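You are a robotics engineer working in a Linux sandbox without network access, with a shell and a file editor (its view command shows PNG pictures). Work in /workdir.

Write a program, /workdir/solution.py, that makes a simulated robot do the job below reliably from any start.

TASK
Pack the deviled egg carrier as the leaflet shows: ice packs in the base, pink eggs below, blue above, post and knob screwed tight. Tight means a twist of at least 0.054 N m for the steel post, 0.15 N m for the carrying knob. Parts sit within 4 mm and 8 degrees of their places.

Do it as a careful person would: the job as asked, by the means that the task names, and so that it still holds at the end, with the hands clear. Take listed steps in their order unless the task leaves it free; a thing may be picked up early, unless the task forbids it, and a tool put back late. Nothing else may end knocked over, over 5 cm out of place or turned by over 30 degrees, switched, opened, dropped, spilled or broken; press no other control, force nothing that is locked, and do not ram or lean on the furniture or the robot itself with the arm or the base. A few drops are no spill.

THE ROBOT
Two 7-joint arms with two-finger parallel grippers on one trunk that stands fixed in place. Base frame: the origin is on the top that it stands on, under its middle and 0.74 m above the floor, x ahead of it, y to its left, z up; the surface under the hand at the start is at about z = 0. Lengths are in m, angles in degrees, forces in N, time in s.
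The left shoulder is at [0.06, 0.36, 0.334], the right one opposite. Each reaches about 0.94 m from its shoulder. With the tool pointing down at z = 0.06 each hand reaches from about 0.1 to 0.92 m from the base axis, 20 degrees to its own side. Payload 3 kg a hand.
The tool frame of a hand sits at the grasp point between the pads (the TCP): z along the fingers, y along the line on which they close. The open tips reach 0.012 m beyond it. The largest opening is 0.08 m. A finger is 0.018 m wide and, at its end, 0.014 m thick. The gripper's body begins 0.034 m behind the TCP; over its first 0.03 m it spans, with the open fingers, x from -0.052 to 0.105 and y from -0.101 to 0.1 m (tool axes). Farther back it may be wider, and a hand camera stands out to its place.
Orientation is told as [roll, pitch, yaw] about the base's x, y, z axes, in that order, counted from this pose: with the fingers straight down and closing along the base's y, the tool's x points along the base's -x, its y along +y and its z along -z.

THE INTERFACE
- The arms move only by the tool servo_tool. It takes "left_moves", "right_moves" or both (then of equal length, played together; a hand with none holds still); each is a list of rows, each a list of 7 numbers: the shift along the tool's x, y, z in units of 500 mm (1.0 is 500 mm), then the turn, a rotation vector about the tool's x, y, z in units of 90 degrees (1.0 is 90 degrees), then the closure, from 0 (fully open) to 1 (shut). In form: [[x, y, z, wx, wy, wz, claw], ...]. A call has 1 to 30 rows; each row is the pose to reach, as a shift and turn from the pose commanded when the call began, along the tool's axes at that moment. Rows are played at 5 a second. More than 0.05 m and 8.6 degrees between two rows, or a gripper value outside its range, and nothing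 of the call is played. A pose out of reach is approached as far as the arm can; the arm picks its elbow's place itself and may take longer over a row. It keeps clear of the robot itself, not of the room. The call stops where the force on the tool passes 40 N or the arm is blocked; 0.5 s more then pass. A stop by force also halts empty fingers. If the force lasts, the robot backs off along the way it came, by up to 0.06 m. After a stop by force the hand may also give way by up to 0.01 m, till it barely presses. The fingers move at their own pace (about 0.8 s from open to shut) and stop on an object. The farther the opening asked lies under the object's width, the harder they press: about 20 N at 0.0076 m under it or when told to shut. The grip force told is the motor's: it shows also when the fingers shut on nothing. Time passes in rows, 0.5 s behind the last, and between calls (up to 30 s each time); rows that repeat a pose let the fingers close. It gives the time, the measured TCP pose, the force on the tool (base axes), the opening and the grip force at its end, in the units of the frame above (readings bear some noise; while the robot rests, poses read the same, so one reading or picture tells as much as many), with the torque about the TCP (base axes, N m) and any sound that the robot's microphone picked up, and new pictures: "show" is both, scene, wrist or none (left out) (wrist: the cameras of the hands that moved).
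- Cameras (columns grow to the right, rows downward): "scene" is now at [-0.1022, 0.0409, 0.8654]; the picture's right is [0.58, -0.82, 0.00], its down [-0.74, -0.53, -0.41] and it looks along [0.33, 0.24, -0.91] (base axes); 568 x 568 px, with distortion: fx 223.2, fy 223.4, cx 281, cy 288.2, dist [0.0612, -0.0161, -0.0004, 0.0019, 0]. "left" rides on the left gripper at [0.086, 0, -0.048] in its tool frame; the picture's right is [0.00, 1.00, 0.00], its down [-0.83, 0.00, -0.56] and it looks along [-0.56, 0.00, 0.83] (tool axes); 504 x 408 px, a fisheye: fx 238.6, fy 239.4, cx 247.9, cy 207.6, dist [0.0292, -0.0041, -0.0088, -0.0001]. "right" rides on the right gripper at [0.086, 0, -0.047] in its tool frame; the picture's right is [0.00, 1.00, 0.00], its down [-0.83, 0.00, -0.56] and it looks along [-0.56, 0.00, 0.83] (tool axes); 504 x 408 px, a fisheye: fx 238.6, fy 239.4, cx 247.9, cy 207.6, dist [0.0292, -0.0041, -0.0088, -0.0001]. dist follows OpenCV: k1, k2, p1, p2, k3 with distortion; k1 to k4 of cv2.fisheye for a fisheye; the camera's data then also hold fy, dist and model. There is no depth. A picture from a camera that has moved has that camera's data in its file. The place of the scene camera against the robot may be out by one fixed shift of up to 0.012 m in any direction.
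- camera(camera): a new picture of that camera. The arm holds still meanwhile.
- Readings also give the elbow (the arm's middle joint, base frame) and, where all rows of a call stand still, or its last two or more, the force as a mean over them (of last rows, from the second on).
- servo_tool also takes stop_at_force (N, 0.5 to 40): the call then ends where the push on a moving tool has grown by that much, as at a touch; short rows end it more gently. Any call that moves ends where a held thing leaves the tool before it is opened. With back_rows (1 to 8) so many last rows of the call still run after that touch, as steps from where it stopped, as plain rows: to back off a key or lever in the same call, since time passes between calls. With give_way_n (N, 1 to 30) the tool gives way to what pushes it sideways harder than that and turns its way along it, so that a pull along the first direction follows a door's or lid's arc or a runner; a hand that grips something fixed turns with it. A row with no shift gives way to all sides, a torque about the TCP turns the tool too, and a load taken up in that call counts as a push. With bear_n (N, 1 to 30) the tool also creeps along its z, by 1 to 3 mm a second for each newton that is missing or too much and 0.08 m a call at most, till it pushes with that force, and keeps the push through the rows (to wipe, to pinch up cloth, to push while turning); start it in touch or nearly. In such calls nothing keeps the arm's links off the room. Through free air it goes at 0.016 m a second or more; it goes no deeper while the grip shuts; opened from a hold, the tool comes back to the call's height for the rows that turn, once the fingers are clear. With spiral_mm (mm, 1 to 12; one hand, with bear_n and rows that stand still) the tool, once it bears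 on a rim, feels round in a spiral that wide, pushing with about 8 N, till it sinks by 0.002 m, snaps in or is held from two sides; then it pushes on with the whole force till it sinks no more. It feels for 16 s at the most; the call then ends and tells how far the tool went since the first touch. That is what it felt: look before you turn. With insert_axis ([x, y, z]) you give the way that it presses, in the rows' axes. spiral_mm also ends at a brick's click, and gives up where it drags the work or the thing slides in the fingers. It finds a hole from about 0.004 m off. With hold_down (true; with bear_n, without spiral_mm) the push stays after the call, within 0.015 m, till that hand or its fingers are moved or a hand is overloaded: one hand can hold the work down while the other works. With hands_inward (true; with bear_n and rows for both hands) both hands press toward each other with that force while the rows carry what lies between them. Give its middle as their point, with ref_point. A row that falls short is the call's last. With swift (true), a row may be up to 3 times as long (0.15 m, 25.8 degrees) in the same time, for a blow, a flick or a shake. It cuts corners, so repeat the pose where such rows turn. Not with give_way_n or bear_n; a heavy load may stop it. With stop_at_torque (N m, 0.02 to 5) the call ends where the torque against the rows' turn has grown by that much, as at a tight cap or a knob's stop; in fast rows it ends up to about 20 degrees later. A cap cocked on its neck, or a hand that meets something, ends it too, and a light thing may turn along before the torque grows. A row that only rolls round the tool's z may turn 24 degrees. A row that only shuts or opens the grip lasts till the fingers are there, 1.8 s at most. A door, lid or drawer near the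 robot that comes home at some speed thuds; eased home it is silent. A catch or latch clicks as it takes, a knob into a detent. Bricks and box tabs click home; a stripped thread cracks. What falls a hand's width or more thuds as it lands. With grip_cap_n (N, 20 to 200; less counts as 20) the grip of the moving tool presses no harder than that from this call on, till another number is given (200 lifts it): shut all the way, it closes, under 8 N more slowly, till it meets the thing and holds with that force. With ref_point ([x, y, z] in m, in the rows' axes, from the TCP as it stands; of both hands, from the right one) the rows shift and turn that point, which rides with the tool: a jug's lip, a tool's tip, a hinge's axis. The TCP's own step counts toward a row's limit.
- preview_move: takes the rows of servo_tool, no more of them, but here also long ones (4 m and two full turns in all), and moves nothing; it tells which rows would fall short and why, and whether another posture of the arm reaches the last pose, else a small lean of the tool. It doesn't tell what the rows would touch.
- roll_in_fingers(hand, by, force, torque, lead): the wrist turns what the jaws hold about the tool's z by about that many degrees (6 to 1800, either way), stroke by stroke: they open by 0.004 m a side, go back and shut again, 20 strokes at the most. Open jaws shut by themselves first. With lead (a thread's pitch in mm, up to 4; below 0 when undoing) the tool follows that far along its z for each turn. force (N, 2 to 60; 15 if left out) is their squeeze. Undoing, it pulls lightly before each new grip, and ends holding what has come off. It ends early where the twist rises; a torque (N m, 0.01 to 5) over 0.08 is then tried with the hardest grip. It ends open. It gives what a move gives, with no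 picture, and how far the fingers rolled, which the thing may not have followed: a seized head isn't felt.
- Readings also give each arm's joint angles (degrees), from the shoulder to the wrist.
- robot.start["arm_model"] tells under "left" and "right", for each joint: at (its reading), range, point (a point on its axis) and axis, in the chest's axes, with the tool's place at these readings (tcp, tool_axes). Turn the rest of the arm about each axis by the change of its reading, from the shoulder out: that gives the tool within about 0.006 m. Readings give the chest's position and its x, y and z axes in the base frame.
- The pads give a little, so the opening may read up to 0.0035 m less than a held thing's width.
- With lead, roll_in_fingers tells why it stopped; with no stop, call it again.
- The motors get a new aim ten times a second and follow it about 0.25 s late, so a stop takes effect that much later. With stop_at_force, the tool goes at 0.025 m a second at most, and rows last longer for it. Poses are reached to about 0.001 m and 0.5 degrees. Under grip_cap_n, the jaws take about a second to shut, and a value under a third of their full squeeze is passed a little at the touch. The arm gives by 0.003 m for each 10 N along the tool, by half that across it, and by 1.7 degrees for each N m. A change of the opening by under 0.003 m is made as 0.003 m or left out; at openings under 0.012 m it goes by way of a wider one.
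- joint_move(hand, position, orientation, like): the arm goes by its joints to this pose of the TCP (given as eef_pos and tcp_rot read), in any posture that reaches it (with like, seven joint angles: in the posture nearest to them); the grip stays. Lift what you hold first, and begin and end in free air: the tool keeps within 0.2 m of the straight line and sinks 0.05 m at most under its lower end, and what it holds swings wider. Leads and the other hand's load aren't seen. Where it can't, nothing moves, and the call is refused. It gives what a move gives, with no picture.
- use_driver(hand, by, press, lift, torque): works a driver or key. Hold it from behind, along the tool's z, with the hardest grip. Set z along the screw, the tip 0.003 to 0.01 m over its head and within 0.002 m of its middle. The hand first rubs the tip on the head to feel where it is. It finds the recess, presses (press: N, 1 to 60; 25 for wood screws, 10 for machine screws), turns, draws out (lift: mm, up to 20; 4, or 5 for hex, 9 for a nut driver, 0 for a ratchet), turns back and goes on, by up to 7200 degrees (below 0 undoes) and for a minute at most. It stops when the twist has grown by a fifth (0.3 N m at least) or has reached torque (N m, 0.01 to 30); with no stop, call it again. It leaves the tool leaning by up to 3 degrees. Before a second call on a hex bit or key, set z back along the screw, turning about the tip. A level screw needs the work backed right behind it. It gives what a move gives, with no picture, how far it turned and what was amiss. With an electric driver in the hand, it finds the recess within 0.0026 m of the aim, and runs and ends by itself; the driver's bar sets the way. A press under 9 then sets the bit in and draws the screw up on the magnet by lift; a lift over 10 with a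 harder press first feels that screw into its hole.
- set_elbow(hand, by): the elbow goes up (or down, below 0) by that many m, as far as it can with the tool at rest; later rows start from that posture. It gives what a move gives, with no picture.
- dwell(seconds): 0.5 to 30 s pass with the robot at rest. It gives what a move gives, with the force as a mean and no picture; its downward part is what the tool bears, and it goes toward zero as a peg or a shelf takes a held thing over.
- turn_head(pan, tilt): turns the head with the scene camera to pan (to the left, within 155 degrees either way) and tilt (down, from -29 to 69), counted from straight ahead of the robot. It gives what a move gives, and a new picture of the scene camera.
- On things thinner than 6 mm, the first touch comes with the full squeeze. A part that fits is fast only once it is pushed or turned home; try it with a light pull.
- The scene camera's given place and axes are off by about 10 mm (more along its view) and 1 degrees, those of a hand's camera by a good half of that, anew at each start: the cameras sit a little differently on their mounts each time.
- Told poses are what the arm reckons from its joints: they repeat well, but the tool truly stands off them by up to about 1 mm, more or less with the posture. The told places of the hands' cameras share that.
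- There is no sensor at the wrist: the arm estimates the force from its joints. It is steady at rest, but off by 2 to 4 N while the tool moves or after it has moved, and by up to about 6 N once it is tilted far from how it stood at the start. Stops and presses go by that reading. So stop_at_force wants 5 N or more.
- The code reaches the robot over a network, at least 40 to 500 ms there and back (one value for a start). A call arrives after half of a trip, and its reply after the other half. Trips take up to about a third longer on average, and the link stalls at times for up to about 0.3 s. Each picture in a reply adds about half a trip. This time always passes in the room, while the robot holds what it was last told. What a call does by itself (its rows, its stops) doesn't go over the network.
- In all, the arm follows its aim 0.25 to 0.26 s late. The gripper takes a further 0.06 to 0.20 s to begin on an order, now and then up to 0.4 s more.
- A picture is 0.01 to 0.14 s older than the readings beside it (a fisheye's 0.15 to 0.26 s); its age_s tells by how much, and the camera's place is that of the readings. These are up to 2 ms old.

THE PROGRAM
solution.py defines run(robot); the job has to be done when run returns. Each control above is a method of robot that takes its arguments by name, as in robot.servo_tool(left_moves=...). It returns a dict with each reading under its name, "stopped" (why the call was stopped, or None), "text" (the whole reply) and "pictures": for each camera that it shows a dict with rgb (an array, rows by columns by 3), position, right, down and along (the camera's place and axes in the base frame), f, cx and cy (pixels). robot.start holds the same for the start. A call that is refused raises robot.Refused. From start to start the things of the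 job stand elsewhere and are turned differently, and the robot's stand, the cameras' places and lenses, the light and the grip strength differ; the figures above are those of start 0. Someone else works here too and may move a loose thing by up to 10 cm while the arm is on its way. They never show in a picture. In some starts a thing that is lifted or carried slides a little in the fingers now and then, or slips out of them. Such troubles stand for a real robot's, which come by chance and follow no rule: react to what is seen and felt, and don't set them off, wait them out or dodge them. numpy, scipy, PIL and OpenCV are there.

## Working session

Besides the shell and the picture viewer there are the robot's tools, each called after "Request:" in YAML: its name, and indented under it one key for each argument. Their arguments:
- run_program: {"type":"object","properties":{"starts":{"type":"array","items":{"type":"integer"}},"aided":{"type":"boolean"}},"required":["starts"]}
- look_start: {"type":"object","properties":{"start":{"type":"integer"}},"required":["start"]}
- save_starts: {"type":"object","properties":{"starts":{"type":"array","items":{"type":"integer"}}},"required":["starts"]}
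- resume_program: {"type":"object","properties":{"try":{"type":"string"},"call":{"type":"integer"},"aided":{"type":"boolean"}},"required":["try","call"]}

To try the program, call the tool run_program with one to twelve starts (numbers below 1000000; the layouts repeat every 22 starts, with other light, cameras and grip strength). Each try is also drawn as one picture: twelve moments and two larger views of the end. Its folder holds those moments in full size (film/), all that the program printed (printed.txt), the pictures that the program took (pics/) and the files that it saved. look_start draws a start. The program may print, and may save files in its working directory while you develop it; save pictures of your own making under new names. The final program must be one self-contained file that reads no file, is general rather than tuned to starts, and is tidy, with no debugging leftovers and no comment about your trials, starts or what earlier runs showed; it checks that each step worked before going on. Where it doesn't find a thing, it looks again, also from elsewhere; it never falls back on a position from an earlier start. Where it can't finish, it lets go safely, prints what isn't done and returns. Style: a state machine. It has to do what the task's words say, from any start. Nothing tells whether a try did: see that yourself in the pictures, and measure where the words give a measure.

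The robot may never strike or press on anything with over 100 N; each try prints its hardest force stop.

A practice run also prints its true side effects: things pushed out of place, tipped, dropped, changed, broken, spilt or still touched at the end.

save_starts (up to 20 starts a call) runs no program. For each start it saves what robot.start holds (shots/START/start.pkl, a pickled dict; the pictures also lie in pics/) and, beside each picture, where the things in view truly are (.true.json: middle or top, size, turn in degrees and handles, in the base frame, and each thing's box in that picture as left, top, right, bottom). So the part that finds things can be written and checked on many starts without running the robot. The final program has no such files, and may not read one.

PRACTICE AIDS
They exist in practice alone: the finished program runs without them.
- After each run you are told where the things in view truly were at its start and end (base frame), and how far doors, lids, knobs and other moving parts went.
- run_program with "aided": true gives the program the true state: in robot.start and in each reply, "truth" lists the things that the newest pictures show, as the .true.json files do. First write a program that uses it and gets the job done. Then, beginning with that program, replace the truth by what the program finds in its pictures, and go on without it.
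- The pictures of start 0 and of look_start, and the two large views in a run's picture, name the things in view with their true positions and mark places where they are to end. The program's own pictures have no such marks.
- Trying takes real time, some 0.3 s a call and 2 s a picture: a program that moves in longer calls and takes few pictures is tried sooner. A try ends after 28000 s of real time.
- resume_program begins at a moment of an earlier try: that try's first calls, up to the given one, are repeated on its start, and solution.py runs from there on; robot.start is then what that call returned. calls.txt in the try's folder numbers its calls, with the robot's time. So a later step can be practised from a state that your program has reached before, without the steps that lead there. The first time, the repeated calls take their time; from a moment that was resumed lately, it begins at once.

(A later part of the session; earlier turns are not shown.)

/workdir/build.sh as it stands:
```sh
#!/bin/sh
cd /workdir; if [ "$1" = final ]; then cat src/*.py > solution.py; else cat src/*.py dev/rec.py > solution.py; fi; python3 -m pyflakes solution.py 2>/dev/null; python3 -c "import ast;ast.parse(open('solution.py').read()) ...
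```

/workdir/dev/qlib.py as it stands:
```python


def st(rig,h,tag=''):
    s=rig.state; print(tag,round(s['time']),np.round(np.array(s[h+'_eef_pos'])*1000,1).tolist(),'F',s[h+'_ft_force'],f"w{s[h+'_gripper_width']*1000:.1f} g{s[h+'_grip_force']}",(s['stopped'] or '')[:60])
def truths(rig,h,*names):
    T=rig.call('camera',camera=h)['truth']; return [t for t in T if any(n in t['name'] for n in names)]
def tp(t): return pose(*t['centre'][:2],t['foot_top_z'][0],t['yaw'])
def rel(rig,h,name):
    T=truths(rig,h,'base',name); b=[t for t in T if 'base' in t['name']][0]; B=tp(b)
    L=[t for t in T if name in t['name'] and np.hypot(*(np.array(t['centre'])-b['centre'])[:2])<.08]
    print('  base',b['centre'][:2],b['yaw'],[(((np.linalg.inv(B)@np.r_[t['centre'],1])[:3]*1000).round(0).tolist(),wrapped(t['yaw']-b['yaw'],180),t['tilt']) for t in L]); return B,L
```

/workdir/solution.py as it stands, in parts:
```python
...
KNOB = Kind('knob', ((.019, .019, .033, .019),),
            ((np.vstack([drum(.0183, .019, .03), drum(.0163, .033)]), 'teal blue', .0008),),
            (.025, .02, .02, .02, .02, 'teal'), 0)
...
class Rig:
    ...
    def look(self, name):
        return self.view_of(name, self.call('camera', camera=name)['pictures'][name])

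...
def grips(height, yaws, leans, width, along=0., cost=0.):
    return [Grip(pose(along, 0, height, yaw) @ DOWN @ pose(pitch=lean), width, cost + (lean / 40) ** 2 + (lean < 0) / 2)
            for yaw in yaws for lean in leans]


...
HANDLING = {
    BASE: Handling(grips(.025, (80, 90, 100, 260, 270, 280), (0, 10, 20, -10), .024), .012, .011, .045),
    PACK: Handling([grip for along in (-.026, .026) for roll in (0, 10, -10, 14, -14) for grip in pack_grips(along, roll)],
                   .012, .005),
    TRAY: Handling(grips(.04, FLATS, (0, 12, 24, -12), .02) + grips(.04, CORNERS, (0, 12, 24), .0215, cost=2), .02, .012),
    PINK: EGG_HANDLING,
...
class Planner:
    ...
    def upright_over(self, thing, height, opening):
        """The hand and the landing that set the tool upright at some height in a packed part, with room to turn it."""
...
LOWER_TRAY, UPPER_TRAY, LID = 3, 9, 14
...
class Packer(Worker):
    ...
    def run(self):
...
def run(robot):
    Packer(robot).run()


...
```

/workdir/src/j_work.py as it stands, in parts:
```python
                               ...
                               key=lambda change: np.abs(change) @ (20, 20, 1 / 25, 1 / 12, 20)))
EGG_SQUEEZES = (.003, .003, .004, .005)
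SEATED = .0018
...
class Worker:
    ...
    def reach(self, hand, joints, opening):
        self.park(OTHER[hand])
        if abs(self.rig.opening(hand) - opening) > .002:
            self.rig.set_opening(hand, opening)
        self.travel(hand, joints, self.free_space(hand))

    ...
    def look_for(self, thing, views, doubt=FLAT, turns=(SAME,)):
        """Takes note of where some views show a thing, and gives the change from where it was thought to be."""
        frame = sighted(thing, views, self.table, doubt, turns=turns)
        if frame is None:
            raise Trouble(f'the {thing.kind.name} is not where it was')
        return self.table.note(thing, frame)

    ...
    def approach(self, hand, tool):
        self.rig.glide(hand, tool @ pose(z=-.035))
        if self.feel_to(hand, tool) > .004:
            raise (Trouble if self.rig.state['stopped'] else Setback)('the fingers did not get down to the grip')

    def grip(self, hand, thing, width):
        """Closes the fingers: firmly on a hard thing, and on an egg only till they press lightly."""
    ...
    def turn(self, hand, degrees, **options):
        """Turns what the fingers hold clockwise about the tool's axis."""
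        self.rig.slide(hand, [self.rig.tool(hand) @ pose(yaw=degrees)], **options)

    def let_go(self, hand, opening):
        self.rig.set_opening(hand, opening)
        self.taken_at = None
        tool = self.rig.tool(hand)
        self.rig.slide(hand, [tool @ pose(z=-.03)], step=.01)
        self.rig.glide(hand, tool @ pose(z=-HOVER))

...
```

Request:
run_program:
  starts: [26,50,73,97,120,143,166,190,213,236]
  aided: true

```text
start 26: the program ran to its end; ended at 660 s after 542 calls; force stops 0; side effects: none; picture: runs/047_start26/film.png
truly, at the start (base frame, m): carrier base middle [0.299, 0.429, 0.017], turned -89.0 degrees; ice pack middle [0.416, 0.44, 0.01], turned -94.0 degrees; ice pack middle [0.485, 0.416, 0.01], turned -93.0 degrees; egg tray middle [0.28, 0.229, 0.021], turned -84.0 degrees; pink deviled egg middle [0.158, 0.643, 0.019], turned -118.0 degrees; pink deviled egg middle [0.082, 0.666, 0.016], turned 28.0 degrees; pink deviled egg middle [0.339, 0.574, 0.026], turned -88.0 degrees; pink deviled egg middle [0.376, 0.782, 0.016], turned -124.0 degrees; egg tray middle [0.435, 0.265, 0.021], turned -90.0 degrees; blue deviled egg middle [0.176, 0.549, 0.026], turned -33.0 degrees; blue deviled egg middle [0.265, 0.781, 0.016], turned 58.0 degrees; blue deviled egg middle [0.39, 0.663, 0.026], turned -40.0 degrees; blue deviled egg middle [0.405, 0.572, 0.026], turned -95.0 degrees; clear cover middle [0.514, 0.027, 0.054], turned -159.0 degrees; steel post middle [0.177, 0.043, 0.066], turned -119.0 degrees; carrying knob middle [0.167, 0.208, 0.017], turned -66.0 degrees
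truly, at the end (base frame, m): carrier base middle [0.299, 0.429, 0.017], turned -89.0 degrees; ice pack middle [0.416, 0.44, 0.01], turned -94.0 degrees; ice pack middle [0.485, 0.416, 0.01], turned -93.0 degrees; egg tray middle [0.28, 0.229, 0.021], turned -84.0 degrees; pink deviled egg middle [0.158, 0.642, 0.019], turned -116.0 degrees; pink deviled egg middle [0.082, 0.666, 0.016], turned 28.0 degrees; pink deviled egg middle [0.34, 0.574, 0.026], turned -88.0 degrees; pink deviled egg middle [0.376, 0.782, 0.016], turned -124.0 degrees; egg tray middle [0.435, 0.265, 0.021], turned -90.0 degrees; blue deviled egg middle [0.176, 0.549, 0.026], turned -33.0 degrees; blue deviled egg middle [0.266, 0.78, 0.016], turned 58.0 degrees; blue deviled egg middle [0.389, 0.664, 0.026], turned -40.0 degrees; blue deviled egg middle [0.405, 0.572, 0.026], turned -95.0 degrees; clear cover middle [0.514, 0.027, 0.054], turned -159.0 degrees; steel post middle [0.177, 0.043, 0.066], turned -119.0 degrees; carrying knob middle [0.167, 0.208, 0.017], turned -66.0 degrees
pinches 100 not felt 4 slips 0 deep [np.float64(10.2), np.float64(8.2), np.float64(9.0), np.float64(10.1)]
calls 543 real 929 cpu 27

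start 50: the program ran to its end; ended at 676 s after 585 calls; force stops 0; side effects: none; picture: runs/047_start50/film.png
truly, at the start (base frame, m): carrier base middle [0.307, 0.55, 0.017], turned -90.0 degrees; ice pack middle [0.418, 0.572, 0.01], turned -82.0 degrees; ice pack middle [0.489, 0.556, 0.01], turned -85.0 degrees; egg tray middle [0.234, 0.347, 0.021], turned -94.0 degrees; pink deviled egg middle [0.454, 0.9, 0.016], turned 151.0 degrees; pink deviled egg middle [0.124, 0.523, 0.016], turned -177.0 degrees; pink deviled egg middle [0.323, 0.78, 0.026], turned 135.0 degrees; pink deviled egg middle [0.294, 0.895, 0.016], turned -172.0 degrees; egg tray middle [0.41, 0.344, 0.021], turned -76.0 degrees; blue deviled egg middle [0.338, 0.675, 0.026], turned -66.0 degrees; blue deviled egg middle [0.116, 0.661, 0.016], turned -8.0 degrees; blue deviled egg middle [0.535, 0.806, 0.016], turned -121.0 degrees; blue deviled egg middle [0.413, 0.777, 0.026], turned -142.0 degrees; clear cover middle [0.509, 0.131, 0.054], turned 82.0 degrees; steel post middle [0.244, 0.151, 0.066], turned -94.0 degrees; carrying knob middle [0.35, 0.178, 0.017], turned 150.0 degrees
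truly, at the end (base frame, m): carrier base middle [0.307, 0.55, 0.017], turned -90.0 degrees; ice pack middle [0.418, 0.572, 0.01], turned -82.0 degrees; ice pack middle [0.489, 0.556, 0.01], turned -85.0 degrees; egg tray middle [0.234, 0.347, 0.021], turned -94.0 degrees; pink deviled egg middle [0.455, 0.899, 0.016], turned 151.0 degrees; pink deviled egg middle [0.323, 0.78, 0.026], turned 135.0 degrees; pink deviled egg middle [0.295, 0.895, 0.016], turned -172.0 degrees; egg tray middle [0.41, 0.344, 0.021], turned -76.0 degrees; blue deviled egg middle [0.337, 0.675, 0.026], turned -65.0 degrees; blue deviled egg middle [0.535, 0.806, 0.016], turned -121.0 degrees; blue deviled egg middle [0.413, 0.777, 0.026], turned -143.0 degrees; clear cover middle [0.509, 0.131, 0.054], turned 82.0 degrees; steel post middle [0.244, 0.151, 0.066], turned -94.0 degrees; carrying knob middle [0.35, 0.178, 0.017], turned 150.0 degrees; serving board middle [0.352, 0.73, 0.005], turned -90.0 degrees; leaflet middle [0.621, 0.545, 0.133], turned -90.0 degrees
pinches 100 not felt 0 slips 0 deep [np.float64(8.2), np.float64(8.5), np.float64(8.2), np.float64(8.2), np.float64(8.9), np.float64(8.2), np.float64(8.2), np.float64(8.4), np.float64(7.1), np.float64(7.4), np.float64(8.9), np.float64(8.2), np.float64(9.4)]
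calls 586 real 956 cpu 27

start 73: the program ran to its end; ended at 730 s after 506 calls; force stops 0; side effects: none; picture: runs/047_start73/film.png
truly, at the start (base frame, m): carrier base middle [0.297, 0.145, 0.017], turned -90.0 degrees; ice pack middle [0.136, 0.121, 0.01], turned 32.0 degrees; ice pack middle [0.475, 0.148, 0.01], turned -88.0 degrees; egg tray middle [0.27, -0.035, 0.021], turned -86.0 degrees; pink deviled egg middle [0.411, 0.097, 0.016], turned 151.0 degrees; pink deviled egg middle [0.418, 0.242, 0.019], turned 6.0 degrees; pink deviled egg middle [0.311, 0.497, 0.016], turned -133.0 degrees; pink deviled egg middle [0.423, 0.52, 0.016], turned -119.0 degrees; egg tray middle [0.434, -0.041, 0.021], turned -83.0 degrees; blue deviled egg middle [0.153, 0.249, 0.016], turned 28.0 degrees; blue deviled egg middle [0.293, 0.307, 0.026], turned -98.0 degrees; blue deviled egg middle [0.414, 0.383, 0.026], turned 115.0 degrees; blue deviled egg middle [0.235, 0.401, 0.026], turned -61.0 degrees; clear cover middle [0.404, -0.255, 0.054], turned -176.0 degrees; steel post middle [0.263, -0.17, 0.066], turned -89.0 degrees; carrying knob middle [0.154, -0.162, 0.017], turned 121.0 degrees
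truly, at the end (base frame, m): carrier base middle [0.297, 0.145, 0.017], turned -90.0 degrees; ice pack middle [0.136, 0.121, 0.01], turned 32.0 degrees; ice pack middle [0.475, 0.148, 0.01], turned -88.0 degrees; egg tray middle [0.27, -0.035, 0.021], turned -86.0 degrees; pink deviled egg middle [0.412, 0.097, 0.016], turned 151.0 degrees; pink deviled egg middle [0.417, 0.241, 0.018], turned 7.0 degrees; pink deviled egg middle [0.31, 0.497, 0.016], turned -132.0 degrees; pink deviled egg middle [0.392, 0.561, 0.016], turned -119.0 degrees; egg tray middle [0.434, -0.041, 0.021], turned -83.0 degrees; blue deviled egg middle [0.153, 0.249, 0.016], turned 28.0 degrees; blue deviled egg middle [0.294, 0.307, 0.026], turned -98.0 degrees; blue deviled egg middle [0.414, 0.383, 0.026], turned 114.0 degrees; blue deviled egg middle [0.235, 0.401, 0.026], turned -61.0 degrees; clear cover middle [0.404, -0.255, 0.054], turned -176.0 degrees; steel post middle [0.263, -0.17, 0.066], turned -89.0 degrees; carrying knob middle [0.154, -0.162, 0.017], turned 121.0 degrees
pinches 100 not felt 0 slips 0 deep [np.float64(7.5), np.float64(9.1), np.float64(10.0), np.float64(9.9), np.float64(9.2)]
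calls 507 real 984 cpu 26

start 97: the program ran to its end; ended at 663 s after 561 calls; force stops 0; side effects: none; picture: runs/047_start97/film.png
truly, at the start (base frame, m): carrier base middle [0.304, 0.137, 0.017], turned -89.0 degrees; ice pack middle [0.41, 0.137, 0.01], turned -94.0 degrees; ice pack middle [0.479, 0.139, 0.01], turned 80.0 degrees; egg tray middle [0.202, -0.037, 0.021], turned -89.0 degrees; pink deviled egg middle [0.139, 0.189, 0.016], turned 159.0 degrees; pink deviled egg middle [0.223, 0.388, 0.026], turned 167.0 degrees; pink deviled egg middle [0.477, 0.37, 0.026], turned 23.0 degrees; pink deviled egg middle [0.443, 0.476, 0.016], turned -89.0 degrees; egg tray middle [0.388, -0.063, 0.021], turned -101.0 degrees; blue deviled egg middle [0.288, 0.284, 0.026], turned -152.0 degrees; blue deviled egg middle [0.32, 0.499, 0.016], turned 22.0 degrees; blue deviled egg middle [0.385, 0.367, 0.026], turned -87.0 degrees; blue deviled egg middle [0.416, 0.241, 0.02], turned -74.0 degrees; clear cover middle [0.555, -0.29, 0.054], turned -5.0 degrees; steel post middle [0.275, -0.296, 0.066], turned -59.0 degrees; carrying knob middle [0.32, -0.206, 0.017], turned 81.0 degrees
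truly, at the end (base frame, m): carrier base middle [0.304, 0.137, 0.017], turned -89.0 degrees; ice pack middle [0.41, 0.137, 0.01], turned -94.0 degrees; ice pack middle [0.479, 0.139, 0.01], turned 80.0 degrees; egg tray middle [0.202, -0.037, 0.021], turned -89.0 degrees; pink deviled egg middle [0.139, 0.189, 0.016], turned 159.0 degrees; pink deviled egg middle [0.223, 0.388, 0.026], turned 167.0 degrees; pink deviled egg middle [0.477, 0.37, 0.026], turned 23.0 degrees; pink deviled egg middle [0.442, 0.476, 0.016], turned -89.0 degrees; egg tray middle [0.388, -0.063, 0.021], turned -101.0 degrees; blue deviled egg middle [0.289, 0.285, 0.026], turned -152.0 degrees; blue deviled egg middle [0.32, 0.499, 0.016], turned 22.0 degrees; blue deviled egg middle [0.384, 0.367, 0.026], turned -86.0 degrees; blue deviled egg middle [0.415, 0.24, 0.02], turned -73.0 degrees; serving board middle [0.352, 0.33, 0.005], turned -90.0 degrees; leaflet middle [0.627, 0.131, 0.133], turned -91.0 degrees
pinches 100 not felt 0 slips 1 deep [np.float64(9.5), np.float64(9.5), np.float64(8.1), np.float64(8.1), np.float64(8.8), np.float64(9.0), np.float64(9.0), np.float64(8.8), np.float64(8.1), np.float64(9.0)]
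calls 562 real 980 cpu 28

start 120: the program ran to its end; ended at 642 s after 407 calls; force stops 0; side effects: none; picture: runs/047_start120/film.png
truly, at the start (base frame, m): carrier base middle [0.3, 0.445, 0.017], turned -92.0 degrees; ice pack middle [0.423, 0.454, 0.01], turned -90.0 degrees; ice pack middle [0.474, 0.445, 0.01], turned -88.0 degrees; egg tray middle [0.259, 0.274, 0.021], turned -94.0 degrees; pink deviled egg middle [0.155, 0.454, 0.016], turned -3.0 degrees; pink deviled egg middle [0.23, 0.703, 0.026], turned 155.0 degrees; pink deviled egg middle [0.415, 0.588, 0.026], turned 17.0 degrees; pink deviled egg middle [0.451, 0.667, 0.026], turned -94.0 degrees; egg tray middle [0.427, 0.269, 0.021], turned -83.0 degrees; blue deviled egg middle [0.405, 0.787, 0.016], turned -41.0 degrees; blue deviled egg middle [0.18, 0.606, 0.016], turned 6.0 degrees; blue deviled egg middle [0.324, 0.66, 0.026], turned 144.0 degrees; blue deviled egg middle [0.607, 0.708, 0.016], turned -160.0 degrees; clear cover middle [0.443, 0.037, 0.054], turned -22.0 degrees; steel post middle [0.297, 0.041, 0.066], turned -85.0 degrees; carrying knob middle [0.046, 0.203, 0.017], turned 115.0 degrees
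truly, at the end (base frame, m): carrier base middle [0.3, 0.445, 0.017], turned -92.0 degrees; ice pack middle [0.423, 0.454, 0.01], turned -90.0 degrees; ice pack middle [0.474, 0.445, 0.01], turned -88.0 degrees; egg tray middle [0.259, 0.274, 0.021], turned -94.0 degrees; pink deviled egg middle [0.231, 0.704, 0.026], turned 155.0 degrees; pink deviled egg middle [0.415, 0.59, 0.026], turned 17.0 degrees; pink deviled egg middle [0.45, 0.667, 0.026], turned -94.0 degrees; egg tray middle [0.427, 0.269, 0.021], turned -83.0 degrees; blue deviled egg middle [0.406, 0.788, 0.016], turned -40.0 degrees; blue deviled egg middle [0.18, 0.606, 0.016], turned 6.0 degrees; blue deviled egg middle [0.27, 0.64, 0.026], turned 143.0 degrees; blue deviled egg middle [0.607, 0.708, 0.016], turned -160.0 degrees; clear cover middle [0.443, 0.037, 0.054], turned -22.0 degrees; steel post middle [0.297, 0.041, 0.066], turned -85.0 degrees; carrying knob middle [0.046, 0.203, 0.017], turned 115.0 degrees; serving board middle [0.352, 0.63, 0.005], turned -90.0 degrees
trouble the blue egg is not where it was
pinches 80 not felt 0 slips 0 deep []
calls 408 real 878 cpu 27

start 143: the program ran to its end; ended at 806 s after 635 calls; force stops 0; side effects: none; picture: runs/047_start143/film.png
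truly, at the start (base frame, m): carrier base middle [0.301, 0.431, 0.017], turned -88.0 degrees; ice pack middle [0.416, 0.456, 0.01], turned -80.0 degrees; ice pack middle [0.481, 0.433, 0.01], turned -81.0 degrees; egg tray middle [0.271, 0.251, 0.021], turned -94.0 degrees; pink deviled egg middle [0.453, 0.576, 0.026], turned 100.0 degrees; pink deviled egg middle [0.15, 0.641, 0.016], turned 143.0 degrees; pink deviled egg middle [0.307, 0.738, 0.016], turned 91.0 degrees; pink deviled egg middle [0.428, 0.66, 0.026], turned -167.0 degrees; egg tray middle [0.434, 0.231, 0.021], turned -87.0 degrees; blue deviled egg middle [0.339, 0.661, 0.026], turned 59.0 degrees; blue deviled egg middle [0.057, 0.603, 0.016], turned -101.0 degrees; blue deviled egg middle [0.172, 0.513, 0.016], turned 21.0 degrees; blue deviled egg middle [0.412, 0.777, 0.016], turned 167.0 degrees; clear cover middle [0.479, 0.033, 0.054], turned 93.0 degrees; steel post middle [0.312, 0.03, 0.066], turned -55.0 degrees; carrying knob middle [0.122, 0.185, 0.017], turned -152.0 degrees
truly, at the end (base frame, m): carrier base middle [0.301, 0.431, 0.017], turned -88.0 degrees; ice pack middle [0.416, 0.456, 0.01], turned -80.0 degrees; ice pack middle [0.481, 0.433, 0.01], turned -81.0 degrees; egg tray middle [0.271, 0.251, 0.021], turned -94.0 degrees; pink deviled egg middle [0.452, 0.576, 0.026], turned 100.0 degrees; pink deviled egg middle [0.15, 0.641, 0.016], turned 143.0 degrees; pink deviled egg middle [0.428, 0.661, 0.026], turned -166.0 degrees; egg tray middle [0.434, 0.231, 0.021], turned -87.0 degrees; blue deviled egg middle [0.338, 0.661, 0.026], turned 59.0 degrees; blue deviled egg middle [0.057, 0.603, 0.016], turned -101.0 degrees; blue deviled egg middle [0.172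, 0.513, 0.016], turned 21.0 degrees; blue deviled egg middle [0.411, 0.778, 0.016], turned 166.0 degrees; clear cover middle [0.479, 0.033, 0.054], turned 93.0 degrees; steel post middle [0.312, 0.03, 0.066], turned -55.0 degrees; carrying knob middle [0.122, 0.185, 0.017], turned -152.0 degrees; serving board middle [0.359, 0.615, 0.005], turned -89.0 degrees
pinches 100 not felt 4 slips 0 deep [np.float64(10.4), np.float64(9.6), np.float64(10.6), np.float64(10.6), np.float64(10.4), np.float64(10.2), np.float64(10.4), np.float64(9.6)]
calls 636 real 1093 cpu 29

start 166: the program ran to its end; ended at 667 s after 488 calls; force stops 0; side effects: none; picture: runs/047_start166/film.png
truly, at the start (base frame, m): carrier base middle [0.267, 0.34, 0.017], turned -10.0 degrees; ice pack middle [0.386, 0.341, 0.01], turned -95.0 degrees; ice pack middle [0.476, 0.326, 0.01], turned -91.0 degrees; egg tray middle [0.281, 0.119, 0.021], turned -95.0 degrees; pink deviled egg middle [0.142, 0.575, 0.016], turned 114.0 degrees; pink deviled egg middle [0.275, 0.578, 0.026], turned -16.0 degrees; pink deviled egg middle [0.385, 0.493, 0.026], turned -87.0 degrees; pink deviled egg middle [0.458, 0.66, 0.016], turned -172.0 degrees; egg tray middle [0.435, 0.165, 0.021], turned -90.0 degrees; blue deviled egg middle [0.276, 0.709, 0.016], turned -154.0 degrees; blue deviled egg middle [0.14, 0.492, 0.016], turned 39.0 degrees; blue deviled egg middle [0.358, 0.675, 0.016], turned 25.0 degrees; blue deviled egg middle [0.474, 0.439, 0.018], turned -162.0 degrees; clear cover middle [0.497, -0.035, 0.054], turned 39.0 degrees; steel post middle [0.234, -0.078, 0.066], turned -85.0 degrees; carrying knob middle [0.125, 0.114, 0.017], turned 78.0 degrees
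truly, at the end (base frame, m): carrier base middle [0.267, 0.34, 0.017], turned -10.0 degrees; ice pack middle [0.386, 0.341, 0.01], turned -95.0 degrees; ice pack middle [0.476, 0.326, 0.01], turned -91.0 degrees; egg tray middle [0.281, 0.119, 0.021], turned -95.0 degrees; pink deviled egg middle [0.142, 0.575, 0.016], turned 114.0 degrees; pink deviled egg middle [0.275, 0.578, 0.026], turned -16.0 degrees; pink deviled egg middle [0.384, 0.493, 0.026], turned -87.0 degrees; pink deviled egg middle [0.458, 0.66, 0.016], turned -172.0 degrees; egg tray middle [0.435, 0.165, 0.021], turned -90.0 degrees; blue deviled egg middle [0.277, 0.708, 0.016], turned -154.0 degrees; blue deviled egg middle [0.14, 0.492, 0.016], turned 39.0 degrees; blue deviled egg middle [0.358, 0.675, 0.016], turned 25.0 degrees; blue deviled egg middle [0.474, 0.439, 0.018], turned -163.0 degrees; clear cover middle [0.497, -0.035, 0.054], turned 39.0 degrees; steel post middle [0.234, -0.078, 0.066], turned -85.0 degrees; carrying knob middle [0.125, 0.114, 0.017], turned 78.0 degrees
pinches 100 not felt 0 slips 0 deep [np.float64(8.9)]
calls 489 real 909 cpu 27

start 190: the program ran to its end; ended at 820 s after 618 calls; force stops 0; side effects: none; picture: runs/047_start190/film.png
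truly, at the start (base frame, m): carrier base middle [0.307, 0.429, 0.017], turned -92.0 degrees; ice pack middle [0.412, 0.435, 0.01], turned -94.0 degrees; ice pack middle [0.476, 0.458, 0.01], turned -102.0 degrees; egg tray middle [0.276, 0.249, 0.021], turned -93.0 degrees; pink deviled egg middle [0.2, 0.756, 0.016], turned -4.0 degrees; pink deviled egg middle [0.173, 0.439, 0.016], turned 153.0 degrees; pink deviled egg middle [0.337, 0.809, 0.016], turned 29.0 degrees; pink deviled egg middle [0.452, 0.754, 0.016], turned 111.0 degrees; egg tray middle [0.438, 0.257, 0.021], turned -92.0 degrees; blue deviled egg middle [0.299, 0.588, 0.026], turned 56.0 degrees; blue deviled egg middle [0.087, 0.506, 0.016], turned 34.0 degrees; blue deviled egg middle [0.166, 0.611, 0.016], turned -108.0 degrees; blue deviled egg middle [0.42, 0.562, 0.026], turned -176.0 degrees; clear cover middle [0.424, 0.035, 0.054], turned 123.0 degrees; steel post middle [0.248, 0.125, 0.066], turned -72.0 degrees; carrying knob middle [0.072, 0.173, 0.017], turned -46.0 degrees
truly, at the end (base frame, m): carrier base middle [0.307, 0.429, 0.017], turned -92.0 degrees; ice pack middle [0.412, 0.435, 0.01], turned -94.0 degrees; ice pack middle [0.476, 0.458, 0.01], turned -102.0 degrees; egg tray middle [0.276, 0.249, 0.021], turned -93.0 degrees; pink deviled egg middle [0.2, 0.755, 0.016], turned -4.0 degrees; pink deviled egg middle [0.173, 0.439, 0.016], turned 153.0 degrees; pink deviled egg middle [0.337, 0.809, 0.016], turned 29.0 degrees; pink deviled egg middle [0.453, 0.754, 0.016], turned 110.0 degrees; egg tray middle [0.438, 0.257, 0.021], turned -92.0 degrees; blue deviled egg middle [0.3, 0.589, 0.026], turned 57.0 degrees; blue deviled egg middle [0.087, 0.506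, 0.016], turned 34.0 degrees; blue deviled egg middle [0.166, 0.61, 0.016], turned -109.0 degrees; blue deviled egg middle [0.42, 0.562, 0.026], turned -176.0 degrees; clear cover middle [0.424, 0.035, 0.054], turned 123.0 degrees; steel post middle [0.248, 0.125, 0.066], turned -72.0 degrees; carrying knob middle [0.072, 0.173, 0.017], turned -46.0 degrees
pinches 100 not felt 8 slips 0 deep [np.float64(9.7), np.float64(8.2), np.float64(9.7), np.float64(9.7)]
calls 619 real 1095 cpu 29

start 213: the program ran to its end; ended at 840 s after 598 calls; force stops 0; side effects: none; picture: runs/047_start213/film.png
truly, at the start (base frame, m): carrier base middle [0.286, 0.542, 0.017], turned -92.0 degrees; ice pack middle [0.413, 0.533, 0.01], turned -102.0 degrees; ice pack middle [0.478, 0.564, 0.01], turned -90.0 degrees; egg tray middle [0.256, 0.36, 0.021], turned -78.0 degrees; pink deviled egg middle [0.125, 0.537, 0.016], turned 5.0 degrees; pink deviled egg middle [0.172, 0.776, 0.016], turned -28.0 degrees; pink deviled egg middle [0.38, 0.745, 0.026], turned -145.0 degrees; pink deviled egg middle [0.455, 0.885, 0.016], turned -144.0 degrees; egg tray middle [0.441, 0.358, 0.021], turned -88.0 degrees; blue deviled egg middle [0.169, 0.621, 0.016], turned 88.0 degrees; blue deviled egg middle [0.304, 0.899, 0.016], turned 89.0 degrees; blue deviled egg middle [0.238, 0.666, 0.026], turned 3.0 degrees; blue deviled egg middle [0.455, 0.682, 0.026], turned -93.0 degrees; clear cover middle [0.426, 0.159, 0.054], turned 1.0 degrees; steel post middle [0.286, 0.127, 0.066], turned -58.0 degrees; carrying knob middle [0.205, 0.189, 0.017], turned -160.0 degrees
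truly, at the end (base frame, m): carrier base middle [0.286, 0.542, 0.017], turned -92.0 degrees; ice pack middle [0.413, 0.533, 0.01], turned -102.0 degrees; ice pack middle [0.478, 0.564, 0.01], turned -90.0 degrees; egg tray middle [0.256, 0.36, 0.021], turned -78.0 degrees; pink deviled egg middle [0.125, 0.537, 0.016], turned 5.0 degrees; pink deviled egg middle [0.17, 0.777, 0.016], turned -28.0 degrees; pink deviled egg middle [0.38, 0.745, 0.026], turned -145.0 degrees; egg tray middle [0.441, 0.358, 0.021], turned -88.0 degrees; blue deviled egg middle [0.169, 0.621, 0.016], turned 88.0 degrees; blue deviled egg middle [0.304, 0.9, 0.016], turned 89.0 degrees; blue deviled egg middle [0.238, 0.666, 0.026], turned 3.0 degrees; blue deviled egg middle [0.455, 0.683, 0.026], turned -93.0 degrees; clear cover middle [0.426, 0.159, 0.054], turned 1.0 degrees; steel post middle [0.286, 0.127, 0.066], turned -58.0 degrees; carrying knob middle [0.205, 0.189, 0.017], turned -160.0 degrees; serving board middle [0.355, 0.718, 0.005], turned -89.0 degrees
pinches 100 not felt 0 slips 0 deep [np.float64(9.5), np.float64(8.2), np.float64(7.3), np.float64(8.1), np.float64(9.3), np.float64(9.0), np.float64(9.3)]
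calls 599 real 1110 cpu 29

start 236: the program ran to its end; ended at 751 s after 597 calls; force stops 0; side effects: none; picture: runs/047_start236/film.png
truly, at the start (base frame, m): carrier base middle [0.283, 0.443, 0.017], turned -89.0 degrees; ice pack middle [0.421, 0.399, 0.01], turned -93.0 degrees; ice pack middle [0.48, 0.463, 0.01], turned -89.0 degrees; egg tray middle [0.224, 0.257, 0.021], turned -52.0 degrees; pink deviled egg middle [0.474, 0.759, 0.016], turned 107.0 degrees; pink deviled egg middle [0.148, 0.527, 0.016], turned -58.0 degrees; pink deviled egg middle [0.208, 0.779, 0.016], turned -135.0 degrees; pink deviled egg middle [0.451, 0.667, 0.026], turned -94.0 degrees; egg tray middle [0.428, 0.241, 0.021], turned -84.0 degrees; blue deviled egg middle [0.244, 0.569, 0.026], turned -53.0 degrees; blue deviled egg middle [0.477, 0.588, 0.026], turned 40.0 degrees; blue deviled egg middle [0.376, 0.569, 0.026], turned -72.0 degrees; blue deviled egg middle [0.134, 0.638, 0.016], turned -96.0 degrees; clear cover middle [0.547, 0.046, 0.054], turned -109.0 degrees; steel post middle [0.273, 0.117, 0.066], turned -80.0 degrees; carrying knob middle [0.138, 0.049, 0.017], turned -123.0 degrees
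truly, at the end (base frame, m): carrier base middle [0.283, 0.443, 0.017], turned -89.0 degrees; ice pack middle [0.421, 0.399, 0.01], turned -93.0 degrees; ice pack middle [0.48, 0.463, 0.01], turned -89.0 degrees; egg tray middle [0.224, 0.257, 0.021], turned -52.0 degrees; pink deviled egg middle [0.474, 0.76, 0.016], turned 107.0 degrees; pink deviled egg middle [0.148, 0.527, 0.016], turned -58.0 degrees; pink deviled egg middle [0.208, 0.781, 0.016], turned -136.0 degrees; pink deviled egg middle [0.451, 0.667, 0.026], turned -95.0 degrees; egg tray middle [0.428, 0.241, 0.021], turned -84.0 degrees; blue deviled egg middle [0.244, 0.569, 0.026], turned -53.0 degrees; blue deviled egg middle [0.478, 0.587, 0.026], turned 39.0 degrees; blue deviled egg middle [0.377, 0.568, 0.026], turned -72.0 degrees; blue deviled egg middle [0.134, 0.638, 0.016], turned -96.0 degrees; clear cover middle [0.547, 0.046, 0.054], turned -109.0 degrees; steel post middle [0.273, 0.117, 0.066], turned -80.0 degrees; carrying knob middle [0.138, 0.049, 0.017], turned -123.0 degrees
pinches 100 not felt 0 slips 0 deep [np.float64(9.3), np.float64(9.5), np.float64(8.8), np.float64(9.5), np.float64(7.4), np.float64(9.7), np.float64(7.4)]
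calls 598 real 1037 cpu 29
```

```bash
cd /workdir && sed -i 's/EGG_SQUEEZES = (.003, .003, .004, .005)/EGG_SQUEEZES = (.003, .003, .003, .004, .005)/' src/j_work.py && cat dev/qlib.py > dev/q12.py && cat >> dev/q12.py <<'EOF'
def probe(packer):
    packer.run()
    rig,table=packer.rig,packer.table
    if len(table.stack)<16 or not table.stack[-1].home or int(rig.robot.start['right_eef_pos'][0]*1e4)%3: return
    knob=table.stack[-1]; grip=HANDLING[KNOB].grips[0]; opening=grip.width+.018
    h,L=packer.planner.upright_over(knob,grip.tool[2,3]+.004,opening)
    packer.reach(h,L.hover,opening)
    tool=packer.look_for(table.stack[LID],[rig.look(h)])@L.tool
    packer.approach(h,tool); packer.grip(h,knob,grip.width); out=[]
    for k in range(8):
        T={t['name'].split()[-1]:t['yaw'] for t in truths(rig,h,'knob','cover')}
        out.append(f"{T.get('knob'):.0f}/{T.get('cover'):.0f} M{rig.state[h+'_moment'][2]}"+''.join(x[:60] for x in rig.state['text'].split('\n') if 'crack' in x))
        packer.turn(h,15,bear_n=8)
        out.append(''.join(x[:60] for x in rig.state['text'].split('\n') if 'crack' in x))
    packer.let_go(h,opening); print('KNOB',' '.join(out))
EOF
./build.sh && cat dev/q12.py >> solution.py
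```

```text
2295 solution.py
```

Request:
run_program:
  starts: [26,50,73,97,120,143,166,190,213,236,261,285]
  aided: true

```text
start 26: the simulator could not run this start; take another

start 50: the simulator could not run this start; take another

start 73: the simulator could not run this start; take another

start 97: the simulator could not run this start; take another

start 120: the simulator could not run this start; take another

start 143: the simulator could not run this start; take another

start 166: the simulator could not run this start; take another

start 190: the program ran to its end; ended at 1541 s after 666 calls; force stops 0; side effects: none; picture: runs/048_start190/film.png
truly, at the start (base frame, m): carrier base middle [0.307, 0.429, 0.017], turned -92.0 degrees; ice pack middle [0.412, 0.435, 0.01], turned -94.0 degrees; ice pack middle [0.476, 0.458, 0.01], turned -102.0 degrees; egg tray middle [0.276, 0.249, 0.021], turned -93.0 degrees; pink deviled egg middle [0.2, 0.756, 0.016], turned -4.0 degrees; pink deviled egg middle [0.173, 0.439, 0.016], turned 153.0 degrees; pink deviled egg middle [0.337, 0.809, 0.016], turned 29.0 degrees; pink deviled egg middle [0.452, 0.754, 0.016], turned 111.0 degrees; egg tray middle [0.438, 0.257, 0.021], turned -92.0 degrees; blue deviled egg middle [0.299, 0.588, 0.026], turned 56.0 degrees; blue deviled egg middle [0.087, 0.506, 0.016], turned 34.0 degrees; blue deviled egg middle [0.166, 0.611, 0.016], turned -108.0 degrees; blue deviled egg middle [0.42, 0.562, 0.026], turned -176.0 degrees; clear cover middle [0.424, 0.035, 0.054], turned 123.0 degrees; steel post middle [0.248, 0.125, 0.066], turned -72.0 degrees; carrying knob middle [0.072, 0.173, 0.017], turned -46.0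 degrees
truly, at the end (base frame, m): carrier base middle [0.423, 0.439, 0.017], turned -151.0 degrees; egg tray middle [0.423, 0.439, 0.091], turned -151.0 degrees; pink deviled egg middle [0.475, 0.428, 0.046], turned -150.0 degrees; pink deviled egg middle [0.408, 0.388, 0.046], turned 31.0 degrees; pink deviled egg middle [0.372, 0.45, 0.046], turned -151.0 degrees; egg tray middle [0.423, 0.439, 0.049], turned -150.0 degrees; blue deviled egg middle [0.44, 0.49, 0.088], turned 29.0 degrees; blue deviled egg middle [0.372, 0.452, 0.088], turned -151.0 degrees; blue deviled egg middle [0.475, 0.426, 0.088], turned -152.0 degrees; blue deviled egg middle [0.407, 0.388, 0.088], turned 29.0 degrees; clear cover middle [0.423, 0.439, 0.077], turned 29.0 degrees; carrying knob middle [0.423, 0.439, 0.147], turned -136.0 degrees; leaflet middle [0.631, 0.391, 0.133], turned -90.0 degrees; serving board middle [0.352, 0.63, 0.005], turned -90.0 degrees; wooden block middle [0.248, 0.125, 0.017], turned -72.0 degrees
  243 s  trouble in put: the left arm was stopped on its way: stopped (left hand): the held thing left the too
  243 s  trouble in recover: the tray has slipped out of the fingers
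  289 s  not found: tray
  338 s  not found: tray
  360 s  trouble in take: the tray has slipped out of the fingers
  889 s  trouble in take: the tray is not where it was
 1514 s  the carrier is packed
KNOB -25/88 M0.1  -36/87 M0.69  -51/81 M0.54  -64/81 M0.65  -78/81 M0.78  -93/67 M0.55  -107/52 M0.4  -122/43 M0.23 
calls 667 real 6019 cpu 384

start 213: the simulator could not run this start; take another

start 236: the simulator could not run this start; take another

start 261: the program ran to its end; ended at 1361 s after 514 calls; force stops 0; side effects: none; picture: runs/048_start261/film.png
truly, at the start (base frame, m): carrier base middle [0.275, 0.463, 0.017], turned 91.0 degrees; ice pack middle [0.39, 0.453, 0.01], turned -86.0 degrees; ice pack middle [0.488, 0.409, 0.01], turned -74.0 degrees; egg tray middle [0.234, 0.243, 0.021], turned 32.0 degrees; pink deviled egg middle [0.253, 0.667, 0.026], turned -84.0 degrees; pink deviled egg middle [0.331, 0.629, 0.026], turned 55.0 degrees; pink deviled egg middle [0.135, 0.611, 0.016], turned 78.0 degrees; pink deviled egg middle [0.13, 0.769, 0.016], turned -142.0 degrees; egg tray middle [0.436, 0.244, 0.021], turned -106.0 degrees; blue deviled egg middle [0.38, 0.757, 0.016], turned 160.0 degrees; blue deviled egg middle [0.469, 0.559, 0.026], turned -44.0 degrees; blue deviled egg middle [0.413, 0.656, 0.026], turned -1.0 degrees; blue deviled egg middle [0.544, 0.722, 0.016], turned 175.0 degrees; clear cover middle [0.447, 0.042, 0.054], turned -23.0 degrees; steel post middle [0.275, 0.089, 0.066], turned -117.0 degrees; carrying knob middle [0.089, 0.134, 0.017], turned -79.0 degrees
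truly, at the end (base frame, m): carrier base middle [0.421, 0.431, 0.017], turned -92.0 degrees; egg tray middle [0.421, 0.432, 0.091], turned -92.0 degrees; pink deviled egg middle [0.459, 0.469, 0.046], turned -91.0 degrees; pink deviled egg middle [0.456, 0.392, 0.046], turned 88.0 degrees; pink deviled egg middle [0.384, 0.394, 0.046], turned 88.0 degrees; egg tray middle [0.421, 0.432, 0.049], turned -92.0 degrees; blue deviled egg middle [0.459, 0.469, 0.088], turned 89.0 degrees; blue deviled egg middle [0.386, 0.472, 0.088], turned 88.0 degrees; blue deviled egg middle [0.456, 0.391, 0.088], turned -91.0 degrees; blue deviled egg middle [0.384, 0.393, 0.088], turned 88.0 degrees; clear cover middle [0.421, 0.431, 0.077], turned 88.0 degrees; carrying knob middle [0.421, 0.431, 0.147], turned -77.0 degrees
  225 s  trouble in take: the base has slipped out of the fingers
 1361 s  the carrier is packed
calls 515 real 5881 cpu 378

start 285: the simulator could not run this start; take another
```

```bash
cd /workdir; uptime; free -m; df -h /workdir /tmp | cat; ps aux --sort=-%cpu | head -8 | cut -c1-160; ls -la runs/ | tail -16; du -sh runs; for d in runs/048_*; do echo $d $(ls $d | tr '\n' ' ') $(tail -1 $d/calls.txt 2>/dev/null | cut -c1-60); done; cat /sys/fs/cgroup/memory.max /sys/fs/cgroup/memory.peak /sys/fs/cgroup/memory.events /sys/fs/cgroup/cpu.max 2>/dev/null
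```

```text
 13:29:10 up 14:15,  0 users,  load average: 0.00, 0.20, 5.06
               total        used        free      shared  buff/cache   available
Mem:            3984         365        3576          13         277        3619
Swap:              0           0           0
Filesystem      Size  Used Avail Use% Mounted on
/dev/vda        252G  6.9G   75G   9% /
/dev/vda        252G  6.9G   75G   9% /
USER       PID %CPU %MEM    VSZ   RSS TTY      STAT START   TIME COMMAND
root      9481  1.4  0.0      0     0 ?        I<   12:10   1:10 [kworker/1:2H-kblockd]
root        51  1.3  0.0      0     0 ?        S    Dec26  11:16 [kswapd0]
root         1  0.4  0.3  66432 14336 ?        S<Ll Dec26   3:42 /process_api --firecracker-init --addr 0.0.0.0:2024 --max-ws-buffer-size 32768 --block-local-co
root      9765  0.2  0.0      0     0 ?        I    13:05   0:03 [kdamond.0]
root      9488  0.0  0.0      0     0 ?        I    13:04   0:00 [kworker/1:2-virtio_vsock]
root      9487  0.0  0.0      0     0 ?        I    13:04   0:00 [kworker/0:0-virtio_vsock]
drwxr-xr-x   4 agent agent 4096 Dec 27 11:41 047_start26
drwxr-xr-x   4 agent agent 4096 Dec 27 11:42 047_start50
drwxr-xr-x   4 agent agent 4096 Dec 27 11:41 047_start73
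drwxr-xr-x   4 agent agent 4096 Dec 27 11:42 047_start97
drwxr-xr-x   4 agent agent 4096 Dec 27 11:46 048_start120
drwxr-xr-x   4 agent agent 4096 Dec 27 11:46 048_start143
drwxr-xr-x   4 agent agent 4096 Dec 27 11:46 048_start166
drwxr-xr-x   4 agent agent 4096 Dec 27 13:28 048_start190
drwxr-xr-x   4 agent agent 4096 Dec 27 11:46 048_start213
drwxr-xr-x   4 agent agent 4096 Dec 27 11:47 048_start236
drwxr-xr-x   4 agent agent 4096 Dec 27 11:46 048_start26
drwxr-xr-x   4 agent agent 4096 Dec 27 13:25 048_start261
drwxr-xr-x   4 agent agent 4096 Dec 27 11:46 048_start285
drwxr-xr-x   4 agent agent 4096 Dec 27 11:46 048_start50
drwxr-xr-x   4 agent agent 4096 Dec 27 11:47 048_start73
drwxr-xr-x   4 agent agent 4096 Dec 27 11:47 048_start97
5.4G	runs
runs/048_start120 pics printed.txt solution.py
runs/048_start143 pics printed.txt solution.py
runs/048_start166 pics printed.txt solution.py
runs/048_start190 calls.txt dev.pkl film film.png log.pkl notes.txt pics printed.txt solution.py 666 1540.6 s joint_move
runs/048_start213 pics printed.txt solution.py
runs/048_start236 pics printed.txt solution.py
runs/048_start26 pics printed.txt solution.py
runs/048_start261 calls.txt dev.pkl film film.png log.pkl notes.txt pics printed.txt solution.py 513 1361.2 s joint_move
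runs/048_start285 pics printed.txt solution.py
runs/048_start50 pics printed.txt solution.py
runs/048_start73 pics printed.txt solution.py
runs/048_start97 pics printed.txt solution.py
```

```bash
cd /workdir && ls && cat build.sh && wc -l src/*.py && free -m && ls runs | tail -20
```

```text
build.sh
dev
pics
runs
shots
show_truth.py
solution.py
src
start0
up.py
v
worlds
#!/bin/sh
cd /workdir; if [ "$1" = final ]; then cat src/*.py > solution.py; else cat src/*.py dev/rec.py > solution.py; fi; python3 -m pyflakes solution.py 2>/dev/null; python3 -c "import ast;ast.parse(open('solution.py').read())"; wc -l solution.py
   209 src/a_arm.py
   162 src/b_room.py
   136 src/c_view.py
    65 src/d_parts.py
   241 src/e_find.py
   136 src/f_rig.py
   143 src/g_table.py
   328 src/h_plan.py
   140 src/i_steps.py
   289 src/j_work.py
   365 src/k_job.py
  2214 total
               total        used        free      shared  buff/cache   available
Mem:            3984         367        3602          13         250        3617
Swap:              0           0           0
047_start166
047_start190
047_start213
047_start236
047_start26
047_start50
047_start73
047_start97
048_start120
048_start143
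048_start166
048_start190
048_start213
048_start236
048_start26
048_start261
048_start285
048_start50
048_start73
048_start97
```

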